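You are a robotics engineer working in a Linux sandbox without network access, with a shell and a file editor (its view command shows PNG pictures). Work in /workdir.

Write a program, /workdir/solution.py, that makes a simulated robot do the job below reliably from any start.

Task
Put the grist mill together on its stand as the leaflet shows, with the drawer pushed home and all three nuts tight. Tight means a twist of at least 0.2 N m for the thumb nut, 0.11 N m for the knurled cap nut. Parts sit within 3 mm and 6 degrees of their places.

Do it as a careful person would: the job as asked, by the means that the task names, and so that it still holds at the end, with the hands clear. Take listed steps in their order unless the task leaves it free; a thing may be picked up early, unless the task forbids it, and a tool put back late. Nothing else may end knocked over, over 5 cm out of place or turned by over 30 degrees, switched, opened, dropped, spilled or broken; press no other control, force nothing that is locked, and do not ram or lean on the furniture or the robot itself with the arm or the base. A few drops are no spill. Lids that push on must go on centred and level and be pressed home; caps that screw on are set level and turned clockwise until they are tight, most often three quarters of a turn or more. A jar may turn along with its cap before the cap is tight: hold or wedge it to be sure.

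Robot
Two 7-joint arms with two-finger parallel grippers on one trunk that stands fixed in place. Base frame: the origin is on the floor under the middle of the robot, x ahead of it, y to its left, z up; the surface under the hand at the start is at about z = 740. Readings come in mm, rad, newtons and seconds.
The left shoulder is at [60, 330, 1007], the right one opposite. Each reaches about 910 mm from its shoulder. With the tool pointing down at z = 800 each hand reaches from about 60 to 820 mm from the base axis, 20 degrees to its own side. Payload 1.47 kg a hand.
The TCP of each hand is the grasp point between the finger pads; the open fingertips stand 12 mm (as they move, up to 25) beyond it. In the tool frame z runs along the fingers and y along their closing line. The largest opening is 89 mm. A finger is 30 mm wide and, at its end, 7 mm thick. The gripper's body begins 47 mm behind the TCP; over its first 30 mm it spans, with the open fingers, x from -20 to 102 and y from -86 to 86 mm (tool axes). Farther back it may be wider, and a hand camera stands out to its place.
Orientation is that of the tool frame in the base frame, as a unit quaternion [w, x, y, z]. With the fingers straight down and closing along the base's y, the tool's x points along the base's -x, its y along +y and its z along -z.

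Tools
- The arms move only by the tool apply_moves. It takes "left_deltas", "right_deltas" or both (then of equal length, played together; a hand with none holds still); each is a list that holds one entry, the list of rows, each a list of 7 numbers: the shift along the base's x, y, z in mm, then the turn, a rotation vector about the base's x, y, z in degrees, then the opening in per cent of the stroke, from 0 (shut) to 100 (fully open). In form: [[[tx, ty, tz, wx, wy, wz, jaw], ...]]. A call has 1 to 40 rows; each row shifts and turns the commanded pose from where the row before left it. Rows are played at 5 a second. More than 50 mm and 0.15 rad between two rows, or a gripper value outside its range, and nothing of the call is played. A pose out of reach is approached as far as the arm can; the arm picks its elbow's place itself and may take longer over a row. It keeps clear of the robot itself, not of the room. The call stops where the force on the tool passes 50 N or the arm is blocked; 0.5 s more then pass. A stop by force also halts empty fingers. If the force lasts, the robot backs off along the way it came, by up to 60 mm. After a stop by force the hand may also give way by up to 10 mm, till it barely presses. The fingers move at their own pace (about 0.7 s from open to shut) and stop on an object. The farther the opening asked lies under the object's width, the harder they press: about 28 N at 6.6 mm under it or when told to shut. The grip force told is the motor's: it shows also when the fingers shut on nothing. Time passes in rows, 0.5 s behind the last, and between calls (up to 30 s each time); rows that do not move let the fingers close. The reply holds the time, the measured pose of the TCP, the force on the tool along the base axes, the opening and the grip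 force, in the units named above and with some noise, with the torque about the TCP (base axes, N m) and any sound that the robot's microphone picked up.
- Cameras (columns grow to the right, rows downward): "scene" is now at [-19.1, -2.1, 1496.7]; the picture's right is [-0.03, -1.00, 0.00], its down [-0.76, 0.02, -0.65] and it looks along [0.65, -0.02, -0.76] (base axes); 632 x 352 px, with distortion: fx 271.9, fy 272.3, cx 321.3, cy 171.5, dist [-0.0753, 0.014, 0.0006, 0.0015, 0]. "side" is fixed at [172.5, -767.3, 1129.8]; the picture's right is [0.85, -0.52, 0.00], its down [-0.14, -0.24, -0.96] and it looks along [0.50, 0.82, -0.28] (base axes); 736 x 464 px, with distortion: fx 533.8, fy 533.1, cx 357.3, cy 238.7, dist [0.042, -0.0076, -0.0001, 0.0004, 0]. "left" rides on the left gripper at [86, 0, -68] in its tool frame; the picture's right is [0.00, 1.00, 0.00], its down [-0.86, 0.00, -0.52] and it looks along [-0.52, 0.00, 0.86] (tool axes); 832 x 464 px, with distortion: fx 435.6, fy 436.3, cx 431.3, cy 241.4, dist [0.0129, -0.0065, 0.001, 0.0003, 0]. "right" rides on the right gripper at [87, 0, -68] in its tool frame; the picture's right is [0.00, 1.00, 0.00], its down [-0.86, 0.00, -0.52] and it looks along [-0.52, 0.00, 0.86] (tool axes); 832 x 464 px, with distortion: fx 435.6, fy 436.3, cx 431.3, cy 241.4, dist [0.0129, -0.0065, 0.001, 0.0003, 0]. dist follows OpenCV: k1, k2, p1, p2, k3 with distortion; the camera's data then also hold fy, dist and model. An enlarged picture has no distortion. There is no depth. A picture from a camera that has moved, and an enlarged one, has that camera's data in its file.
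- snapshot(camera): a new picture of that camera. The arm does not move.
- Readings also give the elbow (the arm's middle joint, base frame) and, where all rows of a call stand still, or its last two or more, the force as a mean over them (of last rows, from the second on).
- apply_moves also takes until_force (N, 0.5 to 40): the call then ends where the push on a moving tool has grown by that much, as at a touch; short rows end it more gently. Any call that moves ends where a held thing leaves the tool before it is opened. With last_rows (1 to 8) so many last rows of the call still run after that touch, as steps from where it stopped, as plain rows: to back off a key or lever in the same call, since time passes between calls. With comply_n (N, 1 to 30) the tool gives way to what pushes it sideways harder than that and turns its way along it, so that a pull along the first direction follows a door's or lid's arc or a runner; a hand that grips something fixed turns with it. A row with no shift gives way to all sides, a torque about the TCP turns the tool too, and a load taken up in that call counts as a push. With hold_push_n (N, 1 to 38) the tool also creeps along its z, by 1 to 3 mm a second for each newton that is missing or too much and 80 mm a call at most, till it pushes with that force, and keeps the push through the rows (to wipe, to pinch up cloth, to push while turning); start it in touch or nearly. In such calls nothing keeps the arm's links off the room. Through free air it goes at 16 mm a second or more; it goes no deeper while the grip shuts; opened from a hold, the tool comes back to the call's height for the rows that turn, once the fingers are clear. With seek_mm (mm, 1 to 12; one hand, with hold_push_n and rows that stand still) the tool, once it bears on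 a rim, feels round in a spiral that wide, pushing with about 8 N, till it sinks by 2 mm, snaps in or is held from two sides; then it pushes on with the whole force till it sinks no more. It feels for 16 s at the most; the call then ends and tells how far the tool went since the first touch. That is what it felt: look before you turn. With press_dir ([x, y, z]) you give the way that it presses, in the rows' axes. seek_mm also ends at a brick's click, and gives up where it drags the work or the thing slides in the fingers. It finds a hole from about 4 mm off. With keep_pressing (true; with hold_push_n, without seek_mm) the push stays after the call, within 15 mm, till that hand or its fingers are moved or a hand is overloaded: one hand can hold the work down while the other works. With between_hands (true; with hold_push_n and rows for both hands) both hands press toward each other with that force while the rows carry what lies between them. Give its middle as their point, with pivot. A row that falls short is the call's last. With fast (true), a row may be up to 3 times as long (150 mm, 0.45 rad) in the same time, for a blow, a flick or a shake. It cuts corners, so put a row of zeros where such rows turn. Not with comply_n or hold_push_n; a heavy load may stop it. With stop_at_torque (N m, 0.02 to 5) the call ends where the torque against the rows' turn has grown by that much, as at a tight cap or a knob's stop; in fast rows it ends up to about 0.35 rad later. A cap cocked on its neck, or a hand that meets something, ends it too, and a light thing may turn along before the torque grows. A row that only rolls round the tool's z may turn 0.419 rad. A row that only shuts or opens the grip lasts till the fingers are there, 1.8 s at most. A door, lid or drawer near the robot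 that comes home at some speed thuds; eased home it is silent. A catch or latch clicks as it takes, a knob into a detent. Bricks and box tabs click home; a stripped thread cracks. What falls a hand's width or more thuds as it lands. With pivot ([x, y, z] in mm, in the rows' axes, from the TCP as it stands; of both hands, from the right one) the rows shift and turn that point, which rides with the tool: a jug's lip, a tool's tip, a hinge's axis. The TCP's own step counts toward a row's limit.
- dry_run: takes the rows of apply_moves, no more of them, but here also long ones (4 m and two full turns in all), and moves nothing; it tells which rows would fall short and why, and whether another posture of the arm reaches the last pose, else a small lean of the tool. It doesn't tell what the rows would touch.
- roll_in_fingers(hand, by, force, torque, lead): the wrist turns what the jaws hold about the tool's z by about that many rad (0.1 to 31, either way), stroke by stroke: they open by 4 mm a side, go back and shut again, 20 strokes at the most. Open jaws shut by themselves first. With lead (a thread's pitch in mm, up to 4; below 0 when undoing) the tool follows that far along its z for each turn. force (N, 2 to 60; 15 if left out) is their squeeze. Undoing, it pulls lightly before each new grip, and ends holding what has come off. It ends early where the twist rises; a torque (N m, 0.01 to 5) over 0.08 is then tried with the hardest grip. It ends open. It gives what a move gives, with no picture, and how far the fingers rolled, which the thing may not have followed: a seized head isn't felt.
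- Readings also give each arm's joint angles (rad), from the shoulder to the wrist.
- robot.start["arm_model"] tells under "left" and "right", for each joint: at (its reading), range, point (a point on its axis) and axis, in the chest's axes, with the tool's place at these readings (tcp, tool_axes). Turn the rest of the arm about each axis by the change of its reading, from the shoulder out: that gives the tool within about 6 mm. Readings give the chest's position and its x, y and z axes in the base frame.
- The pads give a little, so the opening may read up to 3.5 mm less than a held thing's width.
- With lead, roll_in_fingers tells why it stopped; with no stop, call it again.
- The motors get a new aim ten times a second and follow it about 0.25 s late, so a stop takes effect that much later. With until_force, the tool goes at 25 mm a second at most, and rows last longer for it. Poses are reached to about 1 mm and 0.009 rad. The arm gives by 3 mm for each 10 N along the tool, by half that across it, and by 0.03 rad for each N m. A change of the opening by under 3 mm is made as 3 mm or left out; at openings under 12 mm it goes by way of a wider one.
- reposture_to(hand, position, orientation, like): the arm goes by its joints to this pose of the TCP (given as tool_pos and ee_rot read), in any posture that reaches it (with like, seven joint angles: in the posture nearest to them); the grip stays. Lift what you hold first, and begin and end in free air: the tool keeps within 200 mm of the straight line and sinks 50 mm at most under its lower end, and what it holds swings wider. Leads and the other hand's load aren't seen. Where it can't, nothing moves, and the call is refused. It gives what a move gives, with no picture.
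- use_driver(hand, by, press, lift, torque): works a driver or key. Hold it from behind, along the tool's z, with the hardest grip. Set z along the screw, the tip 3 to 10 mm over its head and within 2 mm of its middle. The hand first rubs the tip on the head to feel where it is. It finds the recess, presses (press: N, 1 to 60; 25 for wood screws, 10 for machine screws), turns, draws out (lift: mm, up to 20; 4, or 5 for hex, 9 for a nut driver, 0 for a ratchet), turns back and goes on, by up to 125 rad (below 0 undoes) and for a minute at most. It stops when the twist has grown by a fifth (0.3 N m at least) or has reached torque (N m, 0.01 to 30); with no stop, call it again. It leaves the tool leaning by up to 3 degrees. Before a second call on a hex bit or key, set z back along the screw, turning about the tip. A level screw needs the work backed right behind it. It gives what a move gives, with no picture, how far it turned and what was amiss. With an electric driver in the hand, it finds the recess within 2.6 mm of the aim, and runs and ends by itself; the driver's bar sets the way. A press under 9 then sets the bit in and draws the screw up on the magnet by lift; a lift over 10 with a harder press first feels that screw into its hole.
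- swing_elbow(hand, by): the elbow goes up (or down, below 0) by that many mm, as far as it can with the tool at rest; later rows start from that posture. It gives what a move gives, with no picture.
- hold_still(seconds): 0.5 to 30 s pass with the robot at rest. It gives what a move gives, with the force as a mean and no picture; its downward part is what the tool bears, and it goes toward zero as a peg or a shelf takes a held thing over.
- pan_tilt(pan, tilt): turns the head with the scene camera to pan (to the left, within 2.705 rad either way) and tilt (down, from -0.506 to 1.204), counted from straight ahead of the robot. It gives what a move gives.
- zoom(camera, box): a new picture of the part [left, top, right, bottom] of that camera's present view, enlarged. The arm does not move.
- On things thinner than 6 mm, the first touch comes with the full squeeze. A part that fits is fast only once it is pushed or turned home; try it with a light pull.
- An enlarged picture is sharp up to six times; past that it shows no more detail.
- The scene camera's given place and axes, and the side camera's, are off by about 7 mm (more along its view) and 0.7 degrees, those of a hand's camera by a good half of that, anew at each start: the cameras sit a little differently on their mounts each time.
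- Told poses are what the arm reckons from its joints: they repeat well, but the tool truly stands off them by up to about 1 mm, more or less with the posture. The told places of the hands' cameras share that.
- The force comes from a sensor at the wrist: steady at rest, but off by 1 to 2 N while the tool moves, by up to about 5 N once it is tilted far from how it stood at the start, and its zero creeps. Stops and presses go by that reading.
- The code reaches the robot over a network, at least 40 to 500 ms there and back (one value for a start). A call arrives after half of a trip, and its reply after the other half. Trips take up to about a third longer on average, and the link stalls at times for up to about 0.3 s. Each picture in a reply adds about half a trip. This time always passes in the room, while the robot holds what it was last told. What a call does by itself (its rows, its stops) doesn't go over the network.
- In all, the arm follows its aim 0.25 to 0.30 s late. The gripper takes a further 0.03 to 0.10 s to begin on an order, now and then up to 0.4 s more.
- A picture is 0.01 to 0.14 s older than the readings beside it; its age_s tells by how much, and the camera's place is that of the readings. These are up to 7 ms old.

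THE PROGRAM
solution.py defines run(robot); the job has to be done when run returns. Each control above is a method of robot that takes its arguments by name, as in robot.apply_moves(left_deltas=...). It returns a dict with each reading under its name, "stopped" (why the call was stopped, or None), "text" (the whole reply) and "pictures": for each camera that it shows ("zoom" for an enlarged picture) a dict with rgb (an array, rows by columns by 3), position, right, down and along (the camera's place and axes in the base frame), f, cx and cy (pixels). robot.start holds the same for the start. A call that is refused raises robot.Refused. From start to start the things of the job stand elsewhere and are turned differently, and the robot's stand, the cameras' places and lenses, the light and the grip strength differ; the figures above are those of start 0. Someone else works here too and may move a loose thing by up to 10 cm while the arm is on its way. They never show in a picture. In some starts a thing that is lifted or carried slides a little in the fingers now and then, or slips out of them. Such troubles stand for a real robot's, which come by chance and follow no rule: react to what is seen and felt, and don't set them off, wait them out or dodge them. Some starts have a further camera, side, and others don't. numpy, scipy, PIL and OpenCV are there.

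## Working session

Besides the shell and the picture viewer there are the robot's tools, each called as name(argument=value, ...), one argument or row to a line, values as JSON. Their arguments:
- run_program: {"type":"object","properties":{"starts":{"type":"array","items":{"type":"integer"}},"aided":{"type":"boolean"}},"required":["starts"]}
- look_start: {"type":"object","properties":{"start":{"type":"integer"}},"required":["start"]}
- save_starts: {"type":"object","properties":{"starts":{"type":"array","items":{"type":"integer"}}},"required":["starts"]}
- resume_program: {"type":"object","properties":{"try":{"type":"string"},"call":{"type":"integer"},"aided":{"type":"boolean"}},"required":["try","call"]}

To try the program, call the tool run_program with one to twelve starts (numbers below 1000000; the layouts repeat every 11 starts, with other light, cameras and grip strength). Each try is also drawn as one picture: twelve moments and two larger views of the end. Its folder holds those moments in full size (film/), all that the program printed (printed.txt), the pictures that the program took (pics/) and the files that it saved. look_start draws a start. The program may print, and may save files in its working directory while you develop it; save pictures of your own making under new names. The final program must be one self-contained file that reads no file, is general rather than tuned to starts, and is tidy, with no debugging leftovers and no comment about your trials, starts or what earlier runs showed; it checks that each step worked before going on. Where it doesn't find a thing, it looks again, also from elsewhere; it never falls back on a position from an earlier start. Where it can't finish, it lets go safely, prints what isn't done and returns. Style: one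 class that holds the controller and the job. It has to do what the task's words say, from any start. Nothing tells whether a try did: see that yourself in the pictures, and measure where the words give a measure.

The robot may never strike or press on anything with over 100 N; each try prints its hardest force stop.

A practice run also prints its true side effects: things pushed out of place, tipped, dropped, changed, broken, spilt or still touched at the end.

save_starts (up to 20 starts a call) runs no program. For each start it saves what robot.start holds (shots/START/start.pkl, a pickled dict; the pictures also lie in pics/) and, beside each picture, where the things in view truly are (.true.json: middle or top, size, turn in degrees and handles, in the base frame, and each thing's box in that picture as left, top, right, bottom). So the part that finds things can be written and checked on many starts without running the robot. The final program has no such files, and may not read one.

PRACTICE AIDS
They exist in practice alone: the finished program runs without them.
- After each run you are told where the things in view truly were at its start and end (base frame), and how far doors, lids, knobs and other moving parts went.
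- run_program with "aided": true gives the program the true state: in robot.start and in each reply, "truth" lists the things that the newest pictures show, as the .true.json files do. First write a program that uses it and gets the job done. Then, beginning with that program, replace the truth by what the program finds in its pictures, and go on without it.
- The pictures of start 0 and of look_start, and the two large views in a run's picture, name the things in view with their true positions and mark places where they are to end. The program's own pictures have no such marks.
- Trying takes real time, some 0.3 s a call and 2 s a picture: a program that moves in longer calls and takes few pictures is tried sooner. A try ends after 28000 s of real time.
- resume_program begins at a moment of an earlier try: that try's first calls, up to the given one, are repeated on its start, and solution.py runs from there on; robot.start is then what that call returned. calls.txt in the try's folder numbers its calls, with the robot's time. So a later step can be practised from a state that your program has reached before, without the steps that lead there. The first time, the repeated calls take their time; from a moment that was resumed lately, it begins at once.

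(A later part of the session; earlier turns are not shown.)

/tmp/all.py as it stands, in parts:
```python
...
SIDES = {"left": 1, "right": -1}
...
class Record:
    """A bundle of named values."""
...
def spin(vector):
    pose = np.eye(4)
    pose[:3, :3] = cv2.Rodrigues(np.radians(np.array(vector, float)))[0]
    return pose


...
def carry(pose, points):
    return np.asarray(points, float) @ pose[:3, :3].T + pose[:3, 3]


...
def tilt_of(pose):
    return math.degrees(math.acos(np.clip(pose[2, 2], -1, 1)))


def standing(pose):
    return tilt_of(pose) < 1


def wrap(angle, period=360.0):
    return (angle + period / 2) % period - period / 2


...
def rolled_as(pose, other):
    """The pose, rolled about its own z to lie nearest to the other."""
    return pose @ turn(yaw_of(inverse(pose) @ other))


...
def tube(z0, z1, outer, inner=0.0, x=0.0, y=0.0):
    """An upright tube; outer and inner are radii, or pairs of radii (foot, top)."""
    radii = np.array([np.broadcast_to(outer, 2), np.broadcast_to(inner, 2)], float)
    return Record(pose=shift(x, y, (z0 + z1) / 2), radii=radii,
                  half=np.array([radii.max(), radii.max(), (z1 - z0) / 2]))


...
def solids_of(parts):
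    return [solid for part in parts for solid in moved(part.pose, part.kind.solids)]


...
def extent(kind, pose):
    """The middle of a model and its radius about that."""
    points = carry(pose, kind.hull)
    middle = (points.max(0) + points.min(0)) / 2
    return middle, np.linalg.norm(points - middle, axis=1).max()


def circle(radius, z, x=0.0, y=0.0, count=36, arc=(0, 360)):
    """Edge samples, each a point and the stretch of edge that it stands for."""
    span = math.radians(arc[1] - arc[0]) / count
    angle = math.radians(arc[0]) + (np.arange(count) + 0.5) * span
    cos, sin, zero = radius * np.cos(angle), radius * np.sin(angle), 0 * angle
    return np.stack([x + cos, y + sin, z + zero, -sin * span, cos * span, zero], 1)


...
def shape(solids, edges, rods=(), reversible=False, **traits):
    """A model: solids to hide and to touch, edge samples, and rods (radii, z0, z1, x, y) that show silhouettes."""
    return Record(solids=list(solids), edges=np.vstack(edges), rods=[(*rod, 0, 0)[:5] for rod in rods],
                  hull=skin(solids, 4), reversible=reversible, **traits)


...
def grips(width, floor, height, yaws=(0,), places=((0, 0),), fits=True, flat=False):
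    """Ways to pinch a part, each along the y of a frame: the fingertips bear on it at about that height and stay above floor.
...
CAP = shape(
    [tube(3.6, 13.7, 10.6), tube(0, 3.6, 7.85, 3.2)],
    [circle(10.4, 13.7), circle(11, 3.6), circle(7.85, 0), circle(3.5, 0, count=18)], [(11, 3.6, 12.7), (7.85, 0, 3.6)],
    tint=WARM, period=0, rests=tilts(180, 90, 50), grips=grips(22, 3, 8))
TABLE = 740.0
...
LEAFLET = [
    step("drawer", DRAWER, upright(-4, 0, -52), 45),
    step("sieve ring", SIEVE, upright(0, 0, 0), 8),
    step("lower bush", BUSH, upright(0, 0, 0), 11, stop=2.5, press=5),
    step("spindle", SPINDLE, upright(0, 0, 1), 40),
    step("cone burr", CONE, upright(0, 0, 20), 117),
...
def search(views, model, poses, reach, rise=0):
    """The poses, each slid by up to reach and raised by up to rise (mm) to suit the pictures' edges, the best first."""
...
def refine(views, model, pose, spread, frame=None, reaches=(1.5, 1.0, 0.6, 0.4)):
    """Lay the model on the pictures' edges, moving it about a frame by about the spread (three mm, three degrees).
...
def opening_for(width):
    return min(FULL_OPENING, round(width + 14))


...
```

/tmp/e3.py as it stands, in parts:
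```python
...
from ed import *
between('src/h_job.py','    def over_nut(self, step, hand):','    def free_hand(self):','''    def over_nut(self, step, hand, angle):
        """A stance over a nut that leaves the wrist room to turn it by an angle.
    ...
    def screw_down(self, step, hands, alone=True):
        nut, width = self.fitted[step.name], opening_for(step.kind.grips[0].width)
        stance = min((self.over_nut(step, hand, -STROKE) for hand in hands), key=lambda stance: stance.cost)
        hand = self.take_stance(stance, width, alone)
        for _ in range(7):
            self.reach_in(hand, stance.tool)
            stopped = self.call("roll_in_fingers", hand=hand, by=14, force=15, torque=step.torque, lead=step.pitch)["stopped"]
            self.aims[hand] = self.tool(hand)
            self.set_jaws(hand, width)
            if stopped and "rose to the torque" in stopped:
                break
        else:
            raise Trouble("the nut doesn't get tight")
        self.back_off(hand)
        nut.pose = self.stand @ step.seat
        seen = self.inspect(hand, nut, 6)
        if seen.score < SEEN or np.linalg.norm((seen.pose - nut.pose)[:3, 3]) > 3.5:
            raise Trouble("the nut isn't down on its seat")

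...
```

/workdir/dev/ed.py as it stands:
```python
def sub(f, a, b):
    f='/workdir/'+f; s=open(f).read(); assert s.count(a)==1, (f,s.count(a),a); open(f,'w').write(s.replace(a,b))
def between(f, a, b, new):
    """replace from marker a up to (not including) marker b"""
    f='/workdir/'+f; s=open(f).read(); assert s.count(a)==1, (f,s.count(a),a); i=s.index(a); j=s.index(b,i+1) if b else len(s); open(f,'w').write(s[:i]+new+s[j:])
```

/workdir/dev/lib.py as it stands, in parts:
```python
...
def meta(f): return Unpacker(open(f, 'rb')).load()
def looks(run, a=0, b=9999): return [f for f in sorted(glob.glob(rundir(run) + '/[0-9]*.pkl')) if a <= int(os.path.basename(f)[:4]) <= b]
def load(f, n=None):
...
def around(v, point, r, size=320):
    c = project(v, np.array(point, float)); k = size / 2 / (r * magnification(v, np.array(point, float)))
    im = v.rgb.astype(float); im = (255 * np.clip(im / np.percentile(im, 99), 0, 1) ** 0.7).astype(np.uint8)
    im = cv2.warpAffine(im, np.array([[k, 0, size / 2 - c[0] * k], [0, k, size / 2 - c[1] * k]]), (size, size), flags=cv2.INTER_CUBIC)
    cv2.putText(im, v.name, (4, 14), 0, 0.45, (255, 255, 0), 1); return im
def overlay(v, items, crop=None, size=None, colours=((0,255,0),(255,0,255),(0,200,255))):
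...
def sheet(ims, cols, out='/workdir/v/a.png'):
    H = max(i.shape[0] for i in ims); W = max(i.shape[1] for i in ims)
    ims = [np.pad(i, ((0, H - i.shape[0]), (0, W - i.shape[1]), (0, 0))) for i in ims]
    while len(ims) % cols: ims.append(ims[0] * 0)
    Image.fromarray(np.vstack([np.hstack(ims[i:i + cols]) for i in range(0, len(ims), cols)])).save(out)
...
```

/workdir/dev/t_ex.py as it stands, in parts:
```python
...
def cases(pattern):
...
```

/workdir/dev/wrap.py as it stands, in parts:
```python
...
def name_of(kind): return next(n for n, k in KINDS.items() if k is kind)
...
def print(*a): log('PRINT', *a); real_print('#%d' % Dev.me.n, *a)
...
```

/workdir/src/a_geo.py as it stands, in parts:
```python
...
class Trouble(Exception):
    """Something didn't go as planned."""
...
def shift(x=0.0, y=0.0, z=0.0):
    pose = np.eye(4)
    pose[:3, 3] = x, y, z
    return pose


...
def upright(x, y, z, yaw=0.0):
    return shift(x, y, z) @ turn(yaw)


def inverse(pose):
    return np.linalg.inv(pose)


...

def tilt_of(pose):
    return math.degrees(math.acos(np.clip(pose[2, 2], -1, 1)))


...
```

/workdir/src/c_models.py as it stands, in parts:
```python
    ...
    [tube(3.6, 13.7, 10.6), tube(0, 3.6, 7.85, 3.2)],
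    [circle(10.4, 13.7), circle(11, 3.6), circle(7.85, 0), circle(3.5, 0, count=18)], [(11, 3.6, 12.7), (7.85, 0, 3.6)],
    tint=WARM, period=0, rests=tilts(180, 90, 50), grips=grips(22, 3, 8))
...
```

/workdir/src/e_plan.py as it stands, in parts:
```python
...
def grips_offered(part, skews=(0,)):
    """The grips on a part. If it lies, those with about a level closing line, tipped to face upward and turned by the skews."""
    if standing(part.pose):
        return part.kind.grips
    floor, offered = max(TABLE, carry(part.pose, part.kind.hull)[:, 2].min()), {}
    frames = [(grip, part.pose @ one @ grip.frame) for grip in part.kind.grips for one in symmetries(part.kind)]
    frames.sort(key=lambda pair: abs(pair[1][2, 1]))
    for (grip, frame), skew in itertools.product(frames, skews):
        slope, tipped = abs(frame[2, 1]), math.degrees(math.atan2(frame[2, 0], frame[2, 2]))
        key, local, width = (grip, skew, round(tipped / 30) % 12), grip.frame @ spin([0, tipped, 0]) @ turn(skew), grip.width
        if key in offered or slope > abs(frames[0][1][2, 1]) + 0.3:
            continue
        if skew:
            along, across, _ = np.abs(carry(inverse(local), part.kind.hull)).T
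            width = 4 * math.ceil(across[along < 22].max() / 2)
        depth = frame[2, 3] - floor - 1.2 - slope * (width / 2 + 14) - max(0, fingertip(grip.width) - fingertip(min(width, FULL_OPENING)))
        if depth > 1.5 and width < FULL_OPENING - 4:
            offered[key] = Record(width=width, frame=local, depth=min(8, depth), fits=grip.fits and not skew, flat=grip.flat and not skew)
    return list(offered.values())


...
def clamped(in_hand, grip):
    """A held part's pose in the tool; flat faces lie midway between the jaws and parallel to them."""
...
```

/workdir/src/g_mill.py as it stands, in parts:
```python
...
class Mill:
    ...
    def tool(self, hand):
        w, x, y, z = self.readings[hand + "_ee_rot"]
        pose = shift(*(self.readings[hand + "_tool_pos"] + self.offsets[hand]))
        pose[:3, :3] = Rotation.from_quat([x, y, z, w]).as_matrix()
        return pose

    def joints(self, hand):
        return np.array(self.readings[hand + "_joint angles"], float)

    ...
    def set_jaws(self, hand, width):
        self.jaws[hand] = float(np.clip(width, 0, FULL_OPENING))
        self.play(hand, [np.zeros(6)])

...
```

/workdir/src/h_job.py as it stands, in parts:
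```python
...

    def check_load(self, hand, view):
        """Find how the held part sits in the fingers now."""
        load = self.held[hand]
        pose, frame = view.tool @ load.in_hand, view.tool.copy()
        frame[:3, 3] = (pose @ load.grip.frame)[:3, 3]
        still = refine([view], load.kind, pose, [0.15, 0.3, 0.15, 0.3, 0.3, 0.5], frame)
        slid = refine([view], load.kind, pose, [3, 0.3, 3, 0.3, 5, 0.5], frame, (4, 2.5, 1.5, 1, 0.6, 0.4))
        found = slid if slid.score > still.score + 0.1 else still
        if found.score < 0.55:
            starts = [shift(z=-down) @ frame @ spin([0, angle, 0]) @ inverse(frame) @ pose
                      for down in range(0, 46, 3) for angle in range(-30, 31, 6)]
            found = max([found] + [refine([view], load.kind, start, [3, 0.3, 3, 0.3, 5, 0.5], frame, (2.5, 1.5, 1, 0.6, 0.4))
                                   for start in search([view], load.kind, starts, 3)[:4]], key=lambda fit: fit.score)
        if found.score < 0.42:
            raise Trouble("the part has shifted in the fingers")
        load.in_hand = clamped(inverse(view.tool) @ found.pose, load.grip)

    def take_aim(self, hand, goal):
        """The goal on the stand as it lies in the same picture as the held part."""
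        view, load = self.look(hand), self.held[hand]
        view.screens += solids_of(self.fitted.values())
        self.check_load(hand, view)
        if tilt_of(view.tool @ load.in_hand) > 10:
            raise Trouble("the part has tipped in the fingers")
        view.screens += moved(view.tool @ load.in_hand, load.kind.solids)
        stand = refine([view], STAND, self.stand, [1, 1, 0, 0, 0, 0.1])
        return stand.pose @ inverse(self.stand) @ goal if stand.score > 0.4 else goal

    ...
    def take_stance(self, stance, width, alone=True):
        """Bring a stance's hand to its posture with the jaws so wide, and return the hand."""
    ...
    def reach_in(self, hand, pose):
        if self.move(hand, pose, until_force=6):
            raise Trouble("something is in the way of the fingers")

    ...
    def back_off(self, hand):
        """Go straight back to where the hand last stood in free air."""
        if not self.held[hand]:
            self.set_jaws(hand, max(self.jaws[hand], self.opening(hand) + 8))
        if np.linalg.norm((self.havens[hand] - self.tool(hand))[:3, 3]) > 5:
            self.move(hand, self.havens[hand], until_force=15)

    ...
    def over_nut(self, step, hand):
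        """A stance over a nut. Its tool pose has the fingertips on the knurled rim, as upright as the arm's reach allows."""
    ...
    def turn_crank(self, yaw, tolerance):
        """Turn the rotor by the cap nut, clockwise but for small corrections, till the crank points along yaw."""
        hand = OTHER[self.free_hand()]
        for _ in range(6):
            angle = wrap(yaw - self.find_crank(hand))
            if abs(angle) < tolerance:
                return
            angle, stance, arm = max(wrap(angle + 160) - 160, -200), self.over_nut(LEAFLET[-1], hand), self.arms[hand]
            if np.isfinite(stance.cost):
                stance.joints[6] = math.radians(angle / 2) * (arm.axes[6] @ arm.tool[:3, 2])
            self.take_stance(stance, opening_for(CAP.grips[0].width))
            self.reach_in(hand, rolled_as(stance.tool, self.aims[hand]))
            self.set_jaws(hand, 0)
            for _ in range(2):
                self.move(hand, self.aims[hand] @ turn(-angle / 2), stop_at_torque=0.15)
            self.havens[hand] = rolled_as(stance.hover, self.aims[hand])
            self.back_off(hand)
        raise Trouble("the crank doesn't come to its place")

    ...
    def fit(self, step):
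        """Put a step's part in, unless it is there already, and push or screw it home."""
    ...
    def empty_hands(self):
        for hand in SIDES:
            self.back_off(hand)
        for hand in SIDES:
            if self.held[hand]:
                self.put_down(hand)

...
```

```bash
cd /workdir; sed -i 's/self.over_nut(step, hand, -STROKE)/self.over_nut(step, hand)/; s/def over_nut(self, step, hand, angle):/def over_nut(self, step, hand, angle=0):/' /tmp/e3.py; cat >> /tmp/e3.py <<'EOF'
sub('src/h_job.py','''            angle, stance, arm = max(wrap(angle + 160) - 160, -200), self.over_nut(LEAFLET[-1], hand), self.arms[hand]
            if np.isfinite(stance.cost):
                stance.joints[6] = math.radians(angle / 2) * (arm.axes[6] @ arm.tool[:3, 2])
            self.take_stance(stance, opening_for(CAP.grips[0].width))
            self.reach_in(hand, rolled_as(stance.tool, self.aims[hand]))
''','''            angle = max(wrap(angle + 160) - 160, -200)
            stance = self.over_nut(LEAFLET[-1], hand, angle)
            self.take_stance(stance, opening_for(CAP.grips[0].width))
            self.reach_in(hand, stance.tool)
''')
sub('src/h_job.py','''            self.aims[hand] = self.tool(hand)
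            self.set_jaws(hand, width)
''','''            self.aims[hand], self.havens[hand] = self.tool(hand), rolled_as(stance.hover, self.tool(hand))
            self.set_jaws(hand, width)
''')
sub('src/h_job.py','''        for hand in SIDES:
            self.back_off(hand)
''','''        for hand in sorted(SIDES, key=lambda hand: -self.tool(hand)[2, 3]):
            self.back_off(hand)
''')
EOF
python3 /tmp/e3.py; cat > /tmp/t9.py <<'EOF'
"""Variants of the held-part fit against the truth."""
import sys; sys.path.insert(0,'/workdir/dev')
from at import *
out=[]
for d in sorted(glob.glob('/workdir/runs/02[1-4]_*'))[int(sys.argv[1])::2]:
    run=d.split('/')[-1]
    for f in looks(run):
        p=meta(f)
        if not p.get('held'): continue
        try: v=load(f)
        except Exception: continue
        v.screens+=solids_of(p['fitted'].values()); L=p['held']; kind=L.kind
        pose=v.tool@L.in_hand; g=(pose@L.grip.frame)[:3,3]
        frame=v.tool.copy(); frame[:3,3]=g
        up=v.tool@spin([0,math.degrees(math.atan2(v.tool[2,0],v.tool[2,2])),0]); up[:3,3]=g
        R=(4,2.5,1.5,1,0.6,0.4)
        fits=[Record(pose=pose,score=0),refine([v],kind,pose,[0.15,0.3,0.15,0.3,0.3,0.5],frame),refine([v],kind,pose,[0.15,0.3,4,0.3,5,0.5],up,R),refine([v],kind,pose,[3,0.3,3,0.3,5,0.5],frame,R)]
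        mid=extent(kind,np.eye(4))[0]
        t=min((t for t in p['truth'] if name_of(kind) in t['name']),key=lambda t:np.linalg.norm(carry(pose,mid)-t['centre']),default=None)
        if t is None or np.linalg.norm(carry(pose,mid)-t['centre'])>50: continue
        out.append(dict(name=v.name,kind=name_of(kind),tilt=t['tilt'],err=[(carry(x.pose,mid)-t['centre'])@up[:3,:3] for x in fits],tilts=[tilt_of(x.pose) for x in fits],sc=[x.score for x in fits],mv=[(x.pose-pose)[:3,3]@up[:3,:3] for x in fits]))
pickle.dump(out,open('/tmp/t9_%s.pk'%sys.argv[1],'wb'))
EOF
export OMP_NUM_THREADS=1 OPENBLAS_NUM_THREADS=1; (python3 /tmp/t9.py 0 & python3 /tmp/t9.py 1; wait); cat > /tmp/t9b.py <<'EOF'
import pickle, numpy as np
np.set_printoptions(precision=1,suppress=True,linewidth=200)
O=sum((pickle.load(open('/tmp/t9_%d.pk'%k,'rb')) for k in (0,1)),[]); print(len(O))
for k in sorted({o['kind'] for o in O}):
    S=[o for o in O if o['kind']==k]; med=np.median([o['err'][1] for o in S],0)
    print('==',k,len(S),'median err',med,'scores',np.median([o['sc'] for o in S],0).round(2).tolist(),'free move',np.median([o['mv'][3] for o in S],0))
    for o in S:
        if max(o['sc'][2:])>o['sc'][1]+0.06 or abs(o['err'][1]-med).max()>1.5: print('  ',o['name'],'T%.0f'%o['tilt'],' | '.join('%.2f %s t%.0f'%(o['sc'][i],o['err'][i]-med,o['tilts'][i]) for i in (1,2,3)))
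EOF
python3 /tmp/t9b.py
```

```text
372
== bar 18 median err [-0.   0.1 -0.1] scores [0.0, 0.87, 0.86, 0.86] free move [-0.1 -0.   0.3]
   023_47:0467 T0 0.74 [-0.1 -0.8 -0.4] t0 | 0.82 [-0.3 -0.8  0.9] t3 | 0.85 [-0.5 -0.8  1.1] t4
== bush 45 median err [-0.1 -0.  -0. ] scores [0.0, 0.77, 0.78, 0.78] free move [ 0.3 -0.  -0.1]
   023_53:0540 T0 0.60 [-0.2  1.1  0.4] t0 | 0.61 [-0.3  1.1  0.7] t1 | 0.66 [ 0.4  1.  -1.4] t1
   024_53:0476 T0 0.61 [0.2 0.6 0.4] t0 | 0.64 [0.2 0.6 0.8] t1 | 0.68 [ 0.7  0.5 -0.9] t2
   024_62:0909 T180 0.74 [-1.  -0.  -0.2] t180 | 0.80 [-0.8 -0.2  0.8] t178 | 0.81 [-1.1 -0.1  0. ] t178
== cap 2 median err [ 0.9 -0.1 -0.8] scores [0.0, 0.74, 0.75, 0.78] free move [ 1.2 -0.1 -1.3]
   024_62:1091 T0 0.77 [ 0.  -0.1 -0.1] t0 | 0.81 [-0.  -0.2 -0.2] t2 | 0.84 [ 1.1 -0.1 -1.3] t1
== cone 26 median err [ 0.   0.3 -0.2] scores [0.0, 0.61, 0.62, 0.63] free move [ 0.   0.  -0.5]
== crank 27 median err [ 0.1  0.3 -0.1] scores [0.0, 0.8, 0.81, 0.81] free move [ 0.4  0.  -0.6]
   023_49:0108 T2 0.79 [-0.2 -0.8  1. ] t1 | 0.85 [-0.6 -0.9 -0.5] t2 | 0.85 [-0.5 -0.8 -0.7] t2
   023_52:0174 T32 0.32 [ 2.1  1.6 20.7] t0 | 0.75 [0.  0.5 1.6] t31 | 0.77 [0.6 0.5 1. ] t31
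   024_52:0174 T39 0.35 [ 0.1 -1.1 25.2] t0 | 0.63 [-1.3  0.2  3.1] t37 | 0.70 [0.5 0.2 1.1] t36
== drawer 22 median err [ 0.1  0.1 -0.4] scores [0.0, 0.65, 0.66, 0.69] free move [ 0.6 -0.1 -0.6]
   022_45:0140 T0 0.57 [-0.4 -0.  -0.3] t1 | 0.63 [-0.5  0.2 -0. ] t1 | 0.72 [ 0.5 -0.8 -0.9] t1
   023_47:0138 T0 0.64 [-0.1  0.1 -0.3] t0 | 0.64 [ 0.1 -0.  -0.5] t0 | 0.71 [ 0.5 -0.4 -1.1] t0
   023_51:0245 T0 0.56 [-0.1  1.   0.5] t0 | 0.57 [0.  1.  0.6] t0 | 0.70 [ 0.9  0.3 -0.5] t0
   023_57:0200 T0 0.64 [-0.2  0.   0.1] t0 | 0.64 [-0.1 -0.   0.2] t1 | 0.72 [ 0.6 -0.6 -0.5] t0
   023_46:0143 T0 0.57 [ 0.3 -0.1  0.2] t0 | 0.59 [ 0.4 -0.1  0.4] t1 | 0.69 [ 1.  -0.6 -0.2] t0
== hopper 19 median err [-0.1 -0.3  0.1] scores [0.0, 0.67, 0.83, 0.86] free move [ 0.2  0.3 -0.8]
   023_47:0394 T4 0.41 [-1.8  0.2  0.4] t1 | 0.87 [ 0.1  0.1 -1.4] t5 | 0.89 [ 0.1  0.2 -1.2] t4
   023_49:0335 T5 0.40 [-0.9 -2.9  3.8] t0 | 0.57 [ 0.4 -2.9 -2.5] t3 | 0.47 [ 0.6 -2.5  0.2] t3
   023_57:0395 T2 0.67 [ 0.  -1.4 -1.3] t1 | 0.73 [-0.  -1.5 -1.5] t1 | 0.73 [-0.1 -1.7 -1.7] t1
   024_53:0313 T1 0.63 [-0.4 -1.4 -1.3] t0 | 0.85 [-0.9  0.2  0.3] t1 | 0.87 [-0.9 -0.  -0.1] t1
   024_62:0578 T3 0.47 [ 0.8 -0.2  3.8] t1 | 0.83 [ 0.3 -0.3 -1.1] t1 | 0.87 [ 0.3 -0.3 -1. ] t2
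   023_50:0793 T2 0.53 [ 0.4 -0.5  0.8] t0 | 0.84 [ 0.3 -0.6 -1.5] t1 | 0.87 [ 0.3 -0.4 -1.1] t1
   023_52:0397 T3 0.46 [-1.3  0.5 -1.9] t0 | 0.59 [-0.6  0.5 -0.1] t1 | 0.62 [-0.6  0.4 -0.3] t1
   024_52:0397 T3 0.52 [-1.6  1.5 -2.1] t1 | 0.76 [-1.1  1.7  1.5] t0 | 0.76 [-1.1  1.6  1.3] t0
   024_57:0334 T1 0.66 [ 0.8  0.8 -1.6] t1 | 0.71 [ 0.7  0.9 -2. ] t1 | 0.73 [ 0.7  0.9 -2.1] t1
== housing 24 median err [-0.3  0.1  0.2] scores [0.0, 0.74, 0.79, 0.8] free move [ 0.  -0.   0.8]
   022_45:0299 T0 0.75 [-0.2 -0.1 -0.8] t1 | 0.82 [0.  0.  0.2] t1 | 0.84 [0.2 0.  0.3] t1
   023_53:0273 T0 0.73 [ 0.1  0.7 -0.2] t1 | 0.82 [0.3 0.7 0.6] t1 | 0.83 [0.3 0.7 0.7] t1
   024_60:0286 T0 0.76 [ 1.   0.8 -0.2] t0 | 0.82 [1.2 0.8 0.4] t1 | 0.82 [1.3 0.8 0.5] t1
   023_46:0294 T0 0.72 [-0.  -0.3  0.2] t1 | 0.80 [ 0.2 -0.4  1.1] t1 | 0.81 [ 0.3 -0.4  1.2] t1
   023_50:0689 T0 0.28 [-0.6 -0.4  4.3] t1 | 0.77 [-0.1 -0.6  0.5] t1 | 0.85 [ 0.3 -0.7  1.2] t1
   023_52:0351 T0 0.72 [ 0.3  0.7 -0.4] t1 | 0.79 [0.6 0.5 0.7] t0 | 0.80 [0.8 0.6 0.9] t1
   024_57:0290 T0 0.77 [-0.   0.2 -0.6] t0 | 0.83 [0.1 0.2 0.1] t1 | 0.83 [0.2 0.2 0.2] t1
== nut 51 median err [-0.1  0.1 -0. ] scores [0.0, 0.82, 0.82, 0.83] free move [ 0.3  0.  -0.3]
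   023_48:0482 T0 0.75 [ 0.7 -0.7 -0.5] t0 | 0.81 [ 0.5 -0.7  0.4] t1 | 0.82 [ 0.2 -0.6  1.5] t0
== ring 24 median err [-0.2  0.1  0. ] scores [0.0, 0.88, 0.89, 0.88] free move [ 0.1  0.  -0.1]
   024_50:0417 T180 0.59 [ 4.8 -0.6 -0.2] t180 | 0.58 [ 4.8 -0.6 -0.2] t180 | 0.77 [ 0.1 -0.6  0.3] t180
== sieve 29 median err [ 0.1 -0.2 -0.2] scores [0.0, 0.75, 0.75, 0.77] free move [-0.5 -0.   0.5]
   023_57:0230 T0 0.63 [-1.  -0.2  0.4] t0 | 0.68 [-1.4 -0.1  1. ] t1 | 0.73 [-0.4 -0.1  0.1] t0
   024_60:0157 T0 0.70 [ 0.3  0.3 -0.4] t0 | 0.71 [ 0.3  0.4 -0.4] t1 | 0.77 [-0.5  0.5  0.3] t0
   024_54:0164 T0 0.61 [ 0.   0.6 -0. ] t0 | 0.63 [ 0.   0.6 -0.1] t1 | 0.69 [-0.9  0.7  0.9] t0
== sleeve 38 median err [ 0.4 -0.  -0. ] scores [0.0, 0.78, 0.72, 0.74] free move [-3.1  0.   0.8]
   023_57:0441 T1 0.24 [ 0.2 -0.3 12. ] t0 | 0.28 [-3.9 -0.1  9.7] t7 | 0.30 [-3.7 -0.1  9. ] t9
   024_50:0514 T0 0.64 [-0.8  0.4  1.6] t0 | 0.67 [-5.9  0.6  0.2] t11 | 0.69 [-6.1  0.5  0.4] t11
== spindle 22 median err [ 0.3 -0.  -0.1] scores [0.0, 0.74, 0.76, 0.77] free move [-0.3  0.1  0.3]
   023_50:0200 T22 0.33 [17.3  0.2 34.1] t0 | 0.33 [16.6  0.4 37.4] t2 | 0.32 [16.4  0.4 37.4] t2
   023_50:0593 T79 0.70 [-0.2  0.3 -0.6] t80 | 0.76 [-0.3  0.3 -1.4] t79 | 0.74 [-0.1  0.4 -1.5] t80
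   024_54:0210 T0 0.58 [ 1.2 -0.3 -0.5] t0 | 0.78 [ 0.7 -0.3 -1.1] t1 | 0.84 [-1.5 -0.2  1.2] t0
== worm 25 median err [-0.1  0.1  0. ] scores [0.0, 0.76, 0.77, 0.79] free move [-0.7  0.   0.8]
   023_57:0327 T0 0.75 [0.3 0.5 0. ] t0 | 0.75 [0.1 0.5 0.5] t1 | 0.81 [-0.2  0.5  0.8] t3
```

```bash
cd /workdir; cat > /tmp/e4.py <<'EOF'
import sys; sys.path.insert(0,'/workdir/dev')
from ed import *
between('src/h_job.py','    def check_load(self, hand, view):','    def take_aim(self, hand, goal):','''    def check_load(self, hand, view):
        """Find how the held part sits in the fingers now; the less likely a change is, the better it must suit the picture."""
        load, loosely = self.held[hand], [3, 0.3, 3, 0.3, 5, 0.5]
        pose, frame = view.tool @ load.in_hand, view.tool @ spin([0, pitch_of(view.tool), 0])
        frame[:3, 3] = (pose @ load.grip.frame)[:3, 3]
        fits = [(0, refine([view], load.kind, pose, [0.15, 0.3, 0.15, 0.3, 0.3, 0.5], frame))]
        fits += [(doubt, refine([view], load.kind, pose, spread, frame, (4, 2.5, 1.5, 1, 0.6, 0.4)))
                 for doubt, spread in ((0.1, [0.15, 0.3, 4, 0.3, 5, 0.5]), (0.16, loosely))]
        if max(fit.score for _, fit in fits) < 0.55:
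            starts = [shift(z=-down) @ frame @ spin([0, angle, 0]) @ inverse(frame) @ pose
                      for down in range(0, 46, 3) for angle in range(-30, 31, 6)]
            fits += [(0.1, refine([view], load.kind, start, loosely, frame, (2.5, 1.5, 1, 0.6, 0.4)))
                     for start in search([view], load.kind, starts, 3)[:4]]
        _, found = max(fits, key=lambda pair: pair[1].score - pair[0])
        if found.score < 0.42:
            raise Trouble("the part has shifted in the fingers")
        load.in_hand = clamped(inverse(view.tool) @ found.pose, load.grip)

''')
sub('src/a_geo.py','''def tilt_of(pose):''','''def pitch_of(pose):
    """The turn about a pose's own y that brings its z nearest to upright."""
    return math.degrees(math.atan2(pose[2, 0], pose[2, 2]))


def tilt_of(pose):''')
sub('src/e_plan.py','abs(frame[2, 1]), math.degrees(math.atan2(frame[2, 0], frame[2, 2]))','abs(frame[2, 1]), pitch_of(frame)')
EOF
python3 /tmp/e4.py; cat /tmp/t4.py; cat > /tmp/t10.py <<'EOF'
import sys; sys.path.insert(0,'/workdir/dev')
from at import *
ims=[]
for d in sorted(glob.glob('/workdir/runs/02[34]_*')):
    for f in looks(d.split('/')[-1],400):
        p=meta(f)
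        if p.get('held') and p['held'].kind is CAP and len(ims)<6:
            v=load(f); pose=v.tool@p['held'].in_hand
            im=overlay(v,[(CAP,pose)],crop=400); ims.append(im)
sheet(ims,3)
EOF
python3 /tmp/t10.py
```

```text
import sys; sys.path.insert(0,'/workdir/dev')
from at import *
V=[]
for d in sorted(glob.glob('/workdir/runs/02[23]_*')):
    for f in looks(d.split('/')[-1]):
        p=meta(f)
        if p['held'] and p['held'].kind is SLEEVE:
            c=extent(SLEEVE,p['tool']@p['held'].in_hand)[0]
            if min(np.linalg.norm(c-t['centre']) for t in p['truth'])<2:
                v=load(f); v.screens+=solids_of(p['fitted'].values()); V.append((v,p['held']))
print(len(V))
def model(q):
    r,rt,zt,ri,zi,rb,zb=q
    return shape([tube(0,83.6,r,4.5)],[circle(rt,zt,count=24),circle(ri,zi,count=24),circle(rb,zb,count=24)],[(r,0,83)])
def sc(q,full=False):
    k=model(q); out=[]
    for v,load_ in V:
        pose,frame=v.tool@load_.in_hand,v.tool.copy(); frame[:3,3]=(pose@load_.grip.frame)[:3,3]
        a=refine([v],k,pose,[.15,.3,.15,.3,.3,.5],frame); out.append(a.score)
        if full:
            b=refine([v],k,pose,[3,.3,3,.3,5,.5],frame,(4,2.5,1.5,1,.6,.4)); print('%.2f %.2f'%(a.score,b.score),(inverse(v.tool)@b.pose-load_.in_hand)[:3,3])
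    return np.mean(out)
q=np.array([8,8,83.1,4.5,82.6,8,0.]); best=sc(q); print(best)
for step in (.3,.3,.15,.15,.07):
    for i in range(7):
        for s in (1,-1):
            while True:
                t=q.copy(); t[i]+=s*step; x=sc(t)
                if x>best+.001: q,best=t,x
                else: break
    print(q,best,flush=True)
sc(q,True)
```

View /workdir/v/a.png

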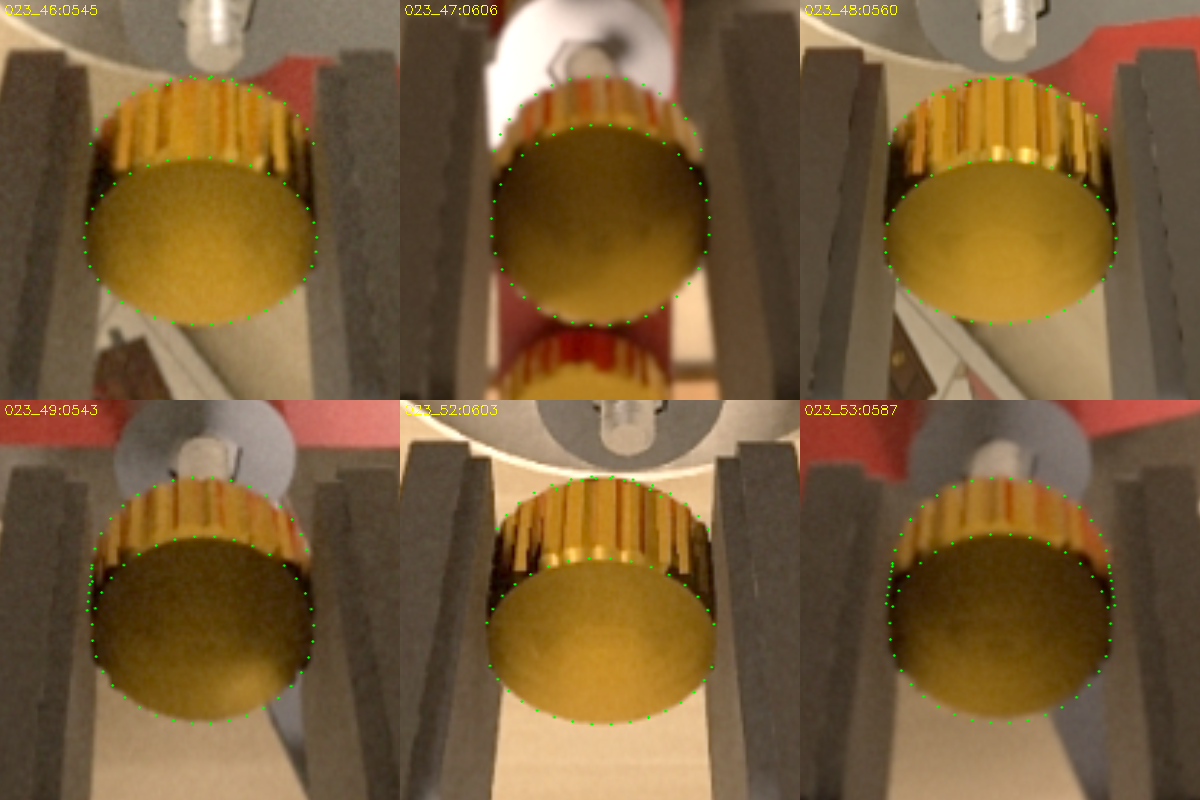

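```bash
cd /workdir; cat > /tmp/t11.py <<'EOF'
import sys; sys.path.insert(0,'/workdir/dev')
from at import *
V=[]
for d in sorted(glob.glob('/workdir/runs/02[234]_*')):
    for f in looks(d.split('/')[-1],300):
        p=meta(f)
        F=[x for x in p['fits'] if x[0]=='cap' and x[2]>.55]
        if F and not p['held'] and abs(F[0][1][2,3]-TABLE)<.1 and standing(F[0][1]) and len(p['fits'])==1:
            V.append((load(f),F[0][1],p))
print(len(V))
def model(q):
    rt,zt,rl,zl,rs,rb=q
    return shape([tube(3.6,13.7,10.5),tube(0,3.6,7.85,3.2)],[circle(rt,zt),circle(rl,zl),circle(rb,0),circle(3.5,0,count=18)],[(rs,3.6,12.7),(rb,0,3.6)])
def sc(q,full=False):
    k=model(q); out=[]
    for v,pose,p in V:
        a=refine([v],k,pose,[3,3,0,0,0,0]); out.append(a.score)
        if full:
            b=refine([v],k,a.pose,[3,3,3,0,0,0]); t=[t for t in p['truth'] if 'cap' in t['name']]
            print(v.name,'%.0f %.2f %.2f'%(p['w'],a.score,b.score),(a.pose-pose)[:2,3],(b.pose-a.pose)[:3,3],t and ((a.pose[:3,3]-t[0]['centre']))[:2]@p['tool'][:2,:2])
    return np.mean(out)
q=np.array([10.4,13.7,11,3.6,11,7.85]); best=sc(q); print(best)
for step in (.2,.1,.1,.05):
    for i in range(6):
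        for s in (1,-1):
            while True:
                t=q.copy(); t[i]+=s*step; x=sc(t)
                if x>best+.001: q,best=t,x
                else: break
    print(q,best,flush=True)
sc(q,True)
EOF
export OMP_NUM_THREADS=1 OPENBLAS_NUM_THREADS=1; python3 /tmp/t11.py | cut -c1-150
```

```text
34
0.7876605825405232
[10.2  13.5  10.8   3.4  11.    8.05] 0.8432421373442679
[10.3  13.5  10.8   3.4  11.    8.05] 0.8460689490783578
[10.3  13.5  10.8   3.4  11.    8.05] 0.8460689490783578
[10.25 13.55 10.8   3.4  10.95  8.05] 0.8553163170392993
022_45:0541 36 0.85 0.86 [-0.02 -0.08] [-0.06 -0.08  0.17] []
022_45:0546 21 0.88 0.88 [-0.    0.06] [-0.14 -0.17  0.25] []
023_46:0535 36 0.89 0.89 [ 0.09 -0.03] [ 0.02 -0.    0.04] []
023_46:0540 22 0.87 0.87 [-0.08 -0.01] [ 0.23 -0.02  0.25] []
023_47:0597 36 0.77 0.76 [ 0.06 -0.06] [ 0.07 -0.03  0.17] [-0.05  0.61]
023_47:0602 22 0.79 0.80 [ 0.18 -0.06] [-0.34  0.22 -0.82] [-0.61 -0.24]
023_48:0551 36 0.84 0.85 [-0.08 -0.01] [-0.2  -0.1   0.37] []
023_48:0556 22 0.91 0.91 [ 0.11 -0.06] [-0.21 -0.11  0.25] []
023_49:0533 36 0.89 0.89 [-0.07 -0.08] [-0.03 -0.1   0.23] []
023_49:0538 22 0.86 0.86 [ 0.11 -0.05] [-0.02 -0.06  0.11] []
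023_52:0594 36 0.88 0.88 [-0.06 -0.02] [-0.21 -0.03  0.36] []
023_52:0599 21 0.87 0.88 [0.06 0.05] [-0.38 -0.06  0.42] []
023_53:0577 36 0.78 0.79 [-0.14 -0.1 ] [-0.04 -0.03  0.12] []
023_53:0582 22 0.77 0.79 [-0.11 -0.19] [ 0.34  0.32 -0.83] []
023_55:0632 35 0.88 0.88 [-0.04 -0.08] [ 0.06  0.06 -0.16] []
023_55:0637 22 0.84 0.85 [-0.03  0.14] [-0.14 -0.16  0.24] []
024_50:0666 36 0.85 0.85 [-0.08 -0.12] [-0.01 -0.02  0.06] []
024_50:0671 22 0.81 0.81 [-0.01 -0.06] [ 0.04  0.07 -0.11] []
024_52:0603 36 0.88 0.88 [-0.07 -0.02] [-0.07 -0.01  0.13] []
024_52:0608 21 0.90 0.90 [0.07 0.11] [ 0.04  0.   -0.05] []
024_53:0513 36 0.82 0.82 [-0.11 -0.07] [ 0.02  0.02 -0.07] []
024_53:0518 22 0.78 0.80 [-0.1  -0.14] [ 0.4   0.31 -0.89] []
024_54:0541 36 0.83 0.83 [ 0.11 -0.15] [-0.02  0.01 -0.07] []
024_54:0546 22 0.81 0.81 [ 0.  -0.1] [ 0.22 -0.16  0.7 ] []
024_57:0528 36 0.91 0.90 [ 0.09 -0.02] [0.16 0.   0.29] []
024_57:0533 22 0.88 0.90 [-0.12 -0.07] [0.41 0.01 0.43] []
024_59:0537 36 0.80 0.79 [-0.07 -0.  ] [-0.19 -0.1   0.37] []
024_59:0542 22 0.90 0.91 [0.03 0.14] [-0.37 -0.23  0.45] []
024_60:0536 36 0.88 0.85 [-0.06 -0.11] [-0.04 -0.13  0.33] []
024_60:0541 22 0.88 0.86 [ 0.12 -0.05] [-0.06 -0.12  0.22] []
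024_61:0555 36 0.92 0.92 [-0.07  0.1 ] [-0.04  0.06  0.15] []
024_61:0560 22 0.85 0.85 [0.01 0.01] [-0.15  0.18  0.34] []
024_62:1081 36 0.92 0.91 [0.09 0.05] [0.12 0.08 0.26] [ 0.13 -0.51]
024_62:1086 21 0.89 0.89 [-0.06 -0.03] [-0.11 -0.08 -0.14] [-0.29 -0.37]
```

```bash
cd /workdir; cat > /tmp/e5.py <<'EOF'
import sys; sys.path.insert(0,'/workdir/dev')
from ed import *
sub('src/c_models.py','[circle(10.4, 13.7), circle(11, 3.6), circle(7.85, 0), circle(3.5, 0, count=18)], [(11, 3.6, 12.7), (7.85, 0, 3.6)],','[circle(10.25, 13.55), circle(10.8, 3.4), circle(8, 0), circle(3.5, 0, count=18)], [(10.95, 3.6, 12.7), (8, 0, 3.6)],')
EOF
python3 /tmp/e5.py; grep -n "pin \|== examine\|PRINT\|== fetched" runs/024_start60/log.txt | sed -n '18,200p' | cut -c1-250 | sed 's/cpu; stand.*missing/ missing/' | head -70
```

```text
598:== fetched crank left lean 0 cost 0.4 width 14.0
626:== fetched cap right lean -10 cost 0.8 width 22.0
641:PRINT fit the cap nut: the part isn't seen in its seat
673:    pin cap score 0.68 ev 12.4 [ 765.7 -186.5  742.8] r[ 25.9 171.3  -2.5]
674:== examine (array([ 758., -205.,  748.]),) 13s  missing ['cap']; 
682:    pin cap score 0.47 ev 17.0 [676.6  19.2 929.8] r[-11.3 175.2   2.7]
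683:== examine (array([677.63,  19.36, 925.  ]),) 14s  missing []; cap [678.8  19.2 920.6] r[ -0.6 -21.9   4.3] 0.00
700:PRINT fit the cap nut: the part is caught
731:    pin cap score 0.43 ev 12.1 [ 780.7 -199.1  779.5] r[-119.7  -42.6  124.5]
732:== examine (array([ 758., -205.,  748.]),) 14s  missing ['cap']; 
740:    pin cap score 0.48 ev 17.9 [676.7  17.4 929.2] r[-12.2 174.2   3.8]
741:== examine (array([677.63,  19.36, 925.  ]),) 14s  missing ['cap']; 
749:    pin cap score 0.44 ev 11.3 [ 791.8 -233.8  780.7] r[-111.9  -50.1  119.4]
750:== examine (array([ 773., -253.,  748.]),) 14s  missing ['cap']; 
757:    pin cap score 0.62 ev 9.7 [724.3 -18.5 784.2] r[  7.2 103.3   5.7]
758:== examine (array([749., -34., 740.]),) 13s  missing []; cap [724.3 -18.5 784.2] r[  7.2 103.3   5.7] 0.00
760:PRINT fit the cap nut: there is no way to carry the part
791:    pin cap score 0.45 ev 13.6 [ 780.7 -199.5  779.5] r[-120.5  -41.6  125.1]
792:== examine (array([ 758., -205.,  748.]),) 14s  missing ['cap']; 
800:    pin cap score 0.47 ev 17.4 [676.8  17.6 929.3] r[-56.  165.8   1.9]
801:== examine (array([677.63,  19.36, 925.  ]),) 14s  missing ['cap']; 
809:    pin cap score 0.43 ev 10.3 [ 791.9 -234.5  780.8] r[-117.8  -44.2  123. ]
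810:== examine (array([ 773., -253.,  748.]),) 14s  missing ['cap']; 
817:    pin cap score 0.62 ev 9.9 [724.4 -19.1 784.9] r[-22.7 102.  -17.6]
818:== examine (array([750.5, -32.5, 740. ]),) 13s  missing []; cap [724.4 -19.1 784.9] r[-22.7 102.  -17.6] 0.00
820:PRINT fit the cap nut: there is no way to carry the part
851:    pin cap score 0.52 ev 20.0 [ 778.2 -190.1  760.8] r[-120.8  -41.6  124.7]
852:== examine (array([ 758., -205.,  748.]),) 15s  missing ['cap']; 
860:    pin cap score 0.47 ev 16.7 [676.7  17.4 929.4] r[-49.7 167.4   2.6]
861:== examine (array([677.63,  19.36, 925.  ]),) 14s  missing ['cap']; 
869:    pin cap score 0.26 ev -3.5 [ 769.8 -253.8  761.8] r[ 1.6 40.4  9.4]
870:== examine (array([ 773., -253.,  748.]),) 13s  missing ['cap']; 
877:    pin cap score 0.57 ev 14.4 [725.8 -13.8 791.5] r[-11.  103.3  -8.6]
878:== examine (array([749., -34., 740.]),) 15s  missing []; cap [725.8 -13.8 791.5] r[-11.  103.3  -8.6] 0.00
880:PRINT fit the cap nut: there is no way to carry the part
911:    pin cap score 0.52 ev 20.1 [ 778.4 -190.3  761. ] r[104.8 -20.4 -91.3]
912:== examine (array([ 758., -205.,  748.]),) 15s  missing ['cap']; 
920:    pin cap score 0.48 ev 17.4 [676.5  17.5 929.3] r[-31.  171.    2.8]
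921:== examine (array([677.63,  19.36, 925.  ]),) 14s  missing []; cap [683.1  16.3 916.9] r[  71.7  -21.3 -161.8] 0.00
934:== fetched cap left lean -48 cost 9.7 width 22.0
952:    pin cap score 0.40 ev 16.4 [ 583.7 -113.3  753.7] r[   3.6 -180.     0. ]
953:== examine (array([ 579.05, -115.71,  740.  ]),) 13s  missing ['cap']; 
954:PRINT fit the cap nut: the part isn't found
955:PRINT fit the cap nut: giving up
959:PRINT Not done: fit the cap nut, turn the crank to its place.
```

```bash
cd /workdir; cat > /tmp/t12.py <<'EOF'
import sys; sys.path.insert(0,'/workdir/dev')
from t_ex import *
C=cases('024_start60'); ims=[]
for i,(run,p,ls) in enumerate(C): print(i,p.round(0),ls)
for i,fit in ((0,(765.7,-186.5,742.8)),(1,(678.8,19.2,925)),(5,(724.3,-18.5,784))):
    run,p,ls=C[i]
    for n in ls:
        v=load(run,n); ims.append(around(v,np.array(fit),45,330)); 
    print([ (t['name'],t['centre']) for t in v.pic['truth'] if 'cap' in t['name']])
sheet(ims,3)
EOF
export OMP_NUM_THREADS=1 OPENBLAS_NUM_THREADS=1; python3 /tmp/t12.py
```

```text
0 [ 758. -205.  748.] [591, 594, 597]
1 [678.  19. 925.] [601, 604, 607]
2 [ 758. -205.  748.] [658, 661, 664]
3 [678.  19. 925.] [668, 671, 674]
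4 [ 773. -253.  748.] [678, 681, 684]
5 [749. -34. 740.] [687, 690, 693]
6 [ 758. -205.  748.] [729, 732, 735]
7 [678.  19. 925.] [739, 742, 745]
8 [ 773. -253.  748.] [749, 752, 755]
9 [750. -32. 740.] [758, 761, 764]
10 [ 758. -205.  748.] [800, 803, 806]
11 [678.  19. 925.] [810, 813, 816]
12 [ 773. -253.  748.] [820, 823, 826]
13 [749. -34. 740.] [829, 832, 835]
14 [ 758. -205.  748.] [871, 874, 877]
15 [678.  19. 925.] [881, 884, 887]
16 [ 579. -116.  740.] [910, 914, 917]
[]
[]
[]
```

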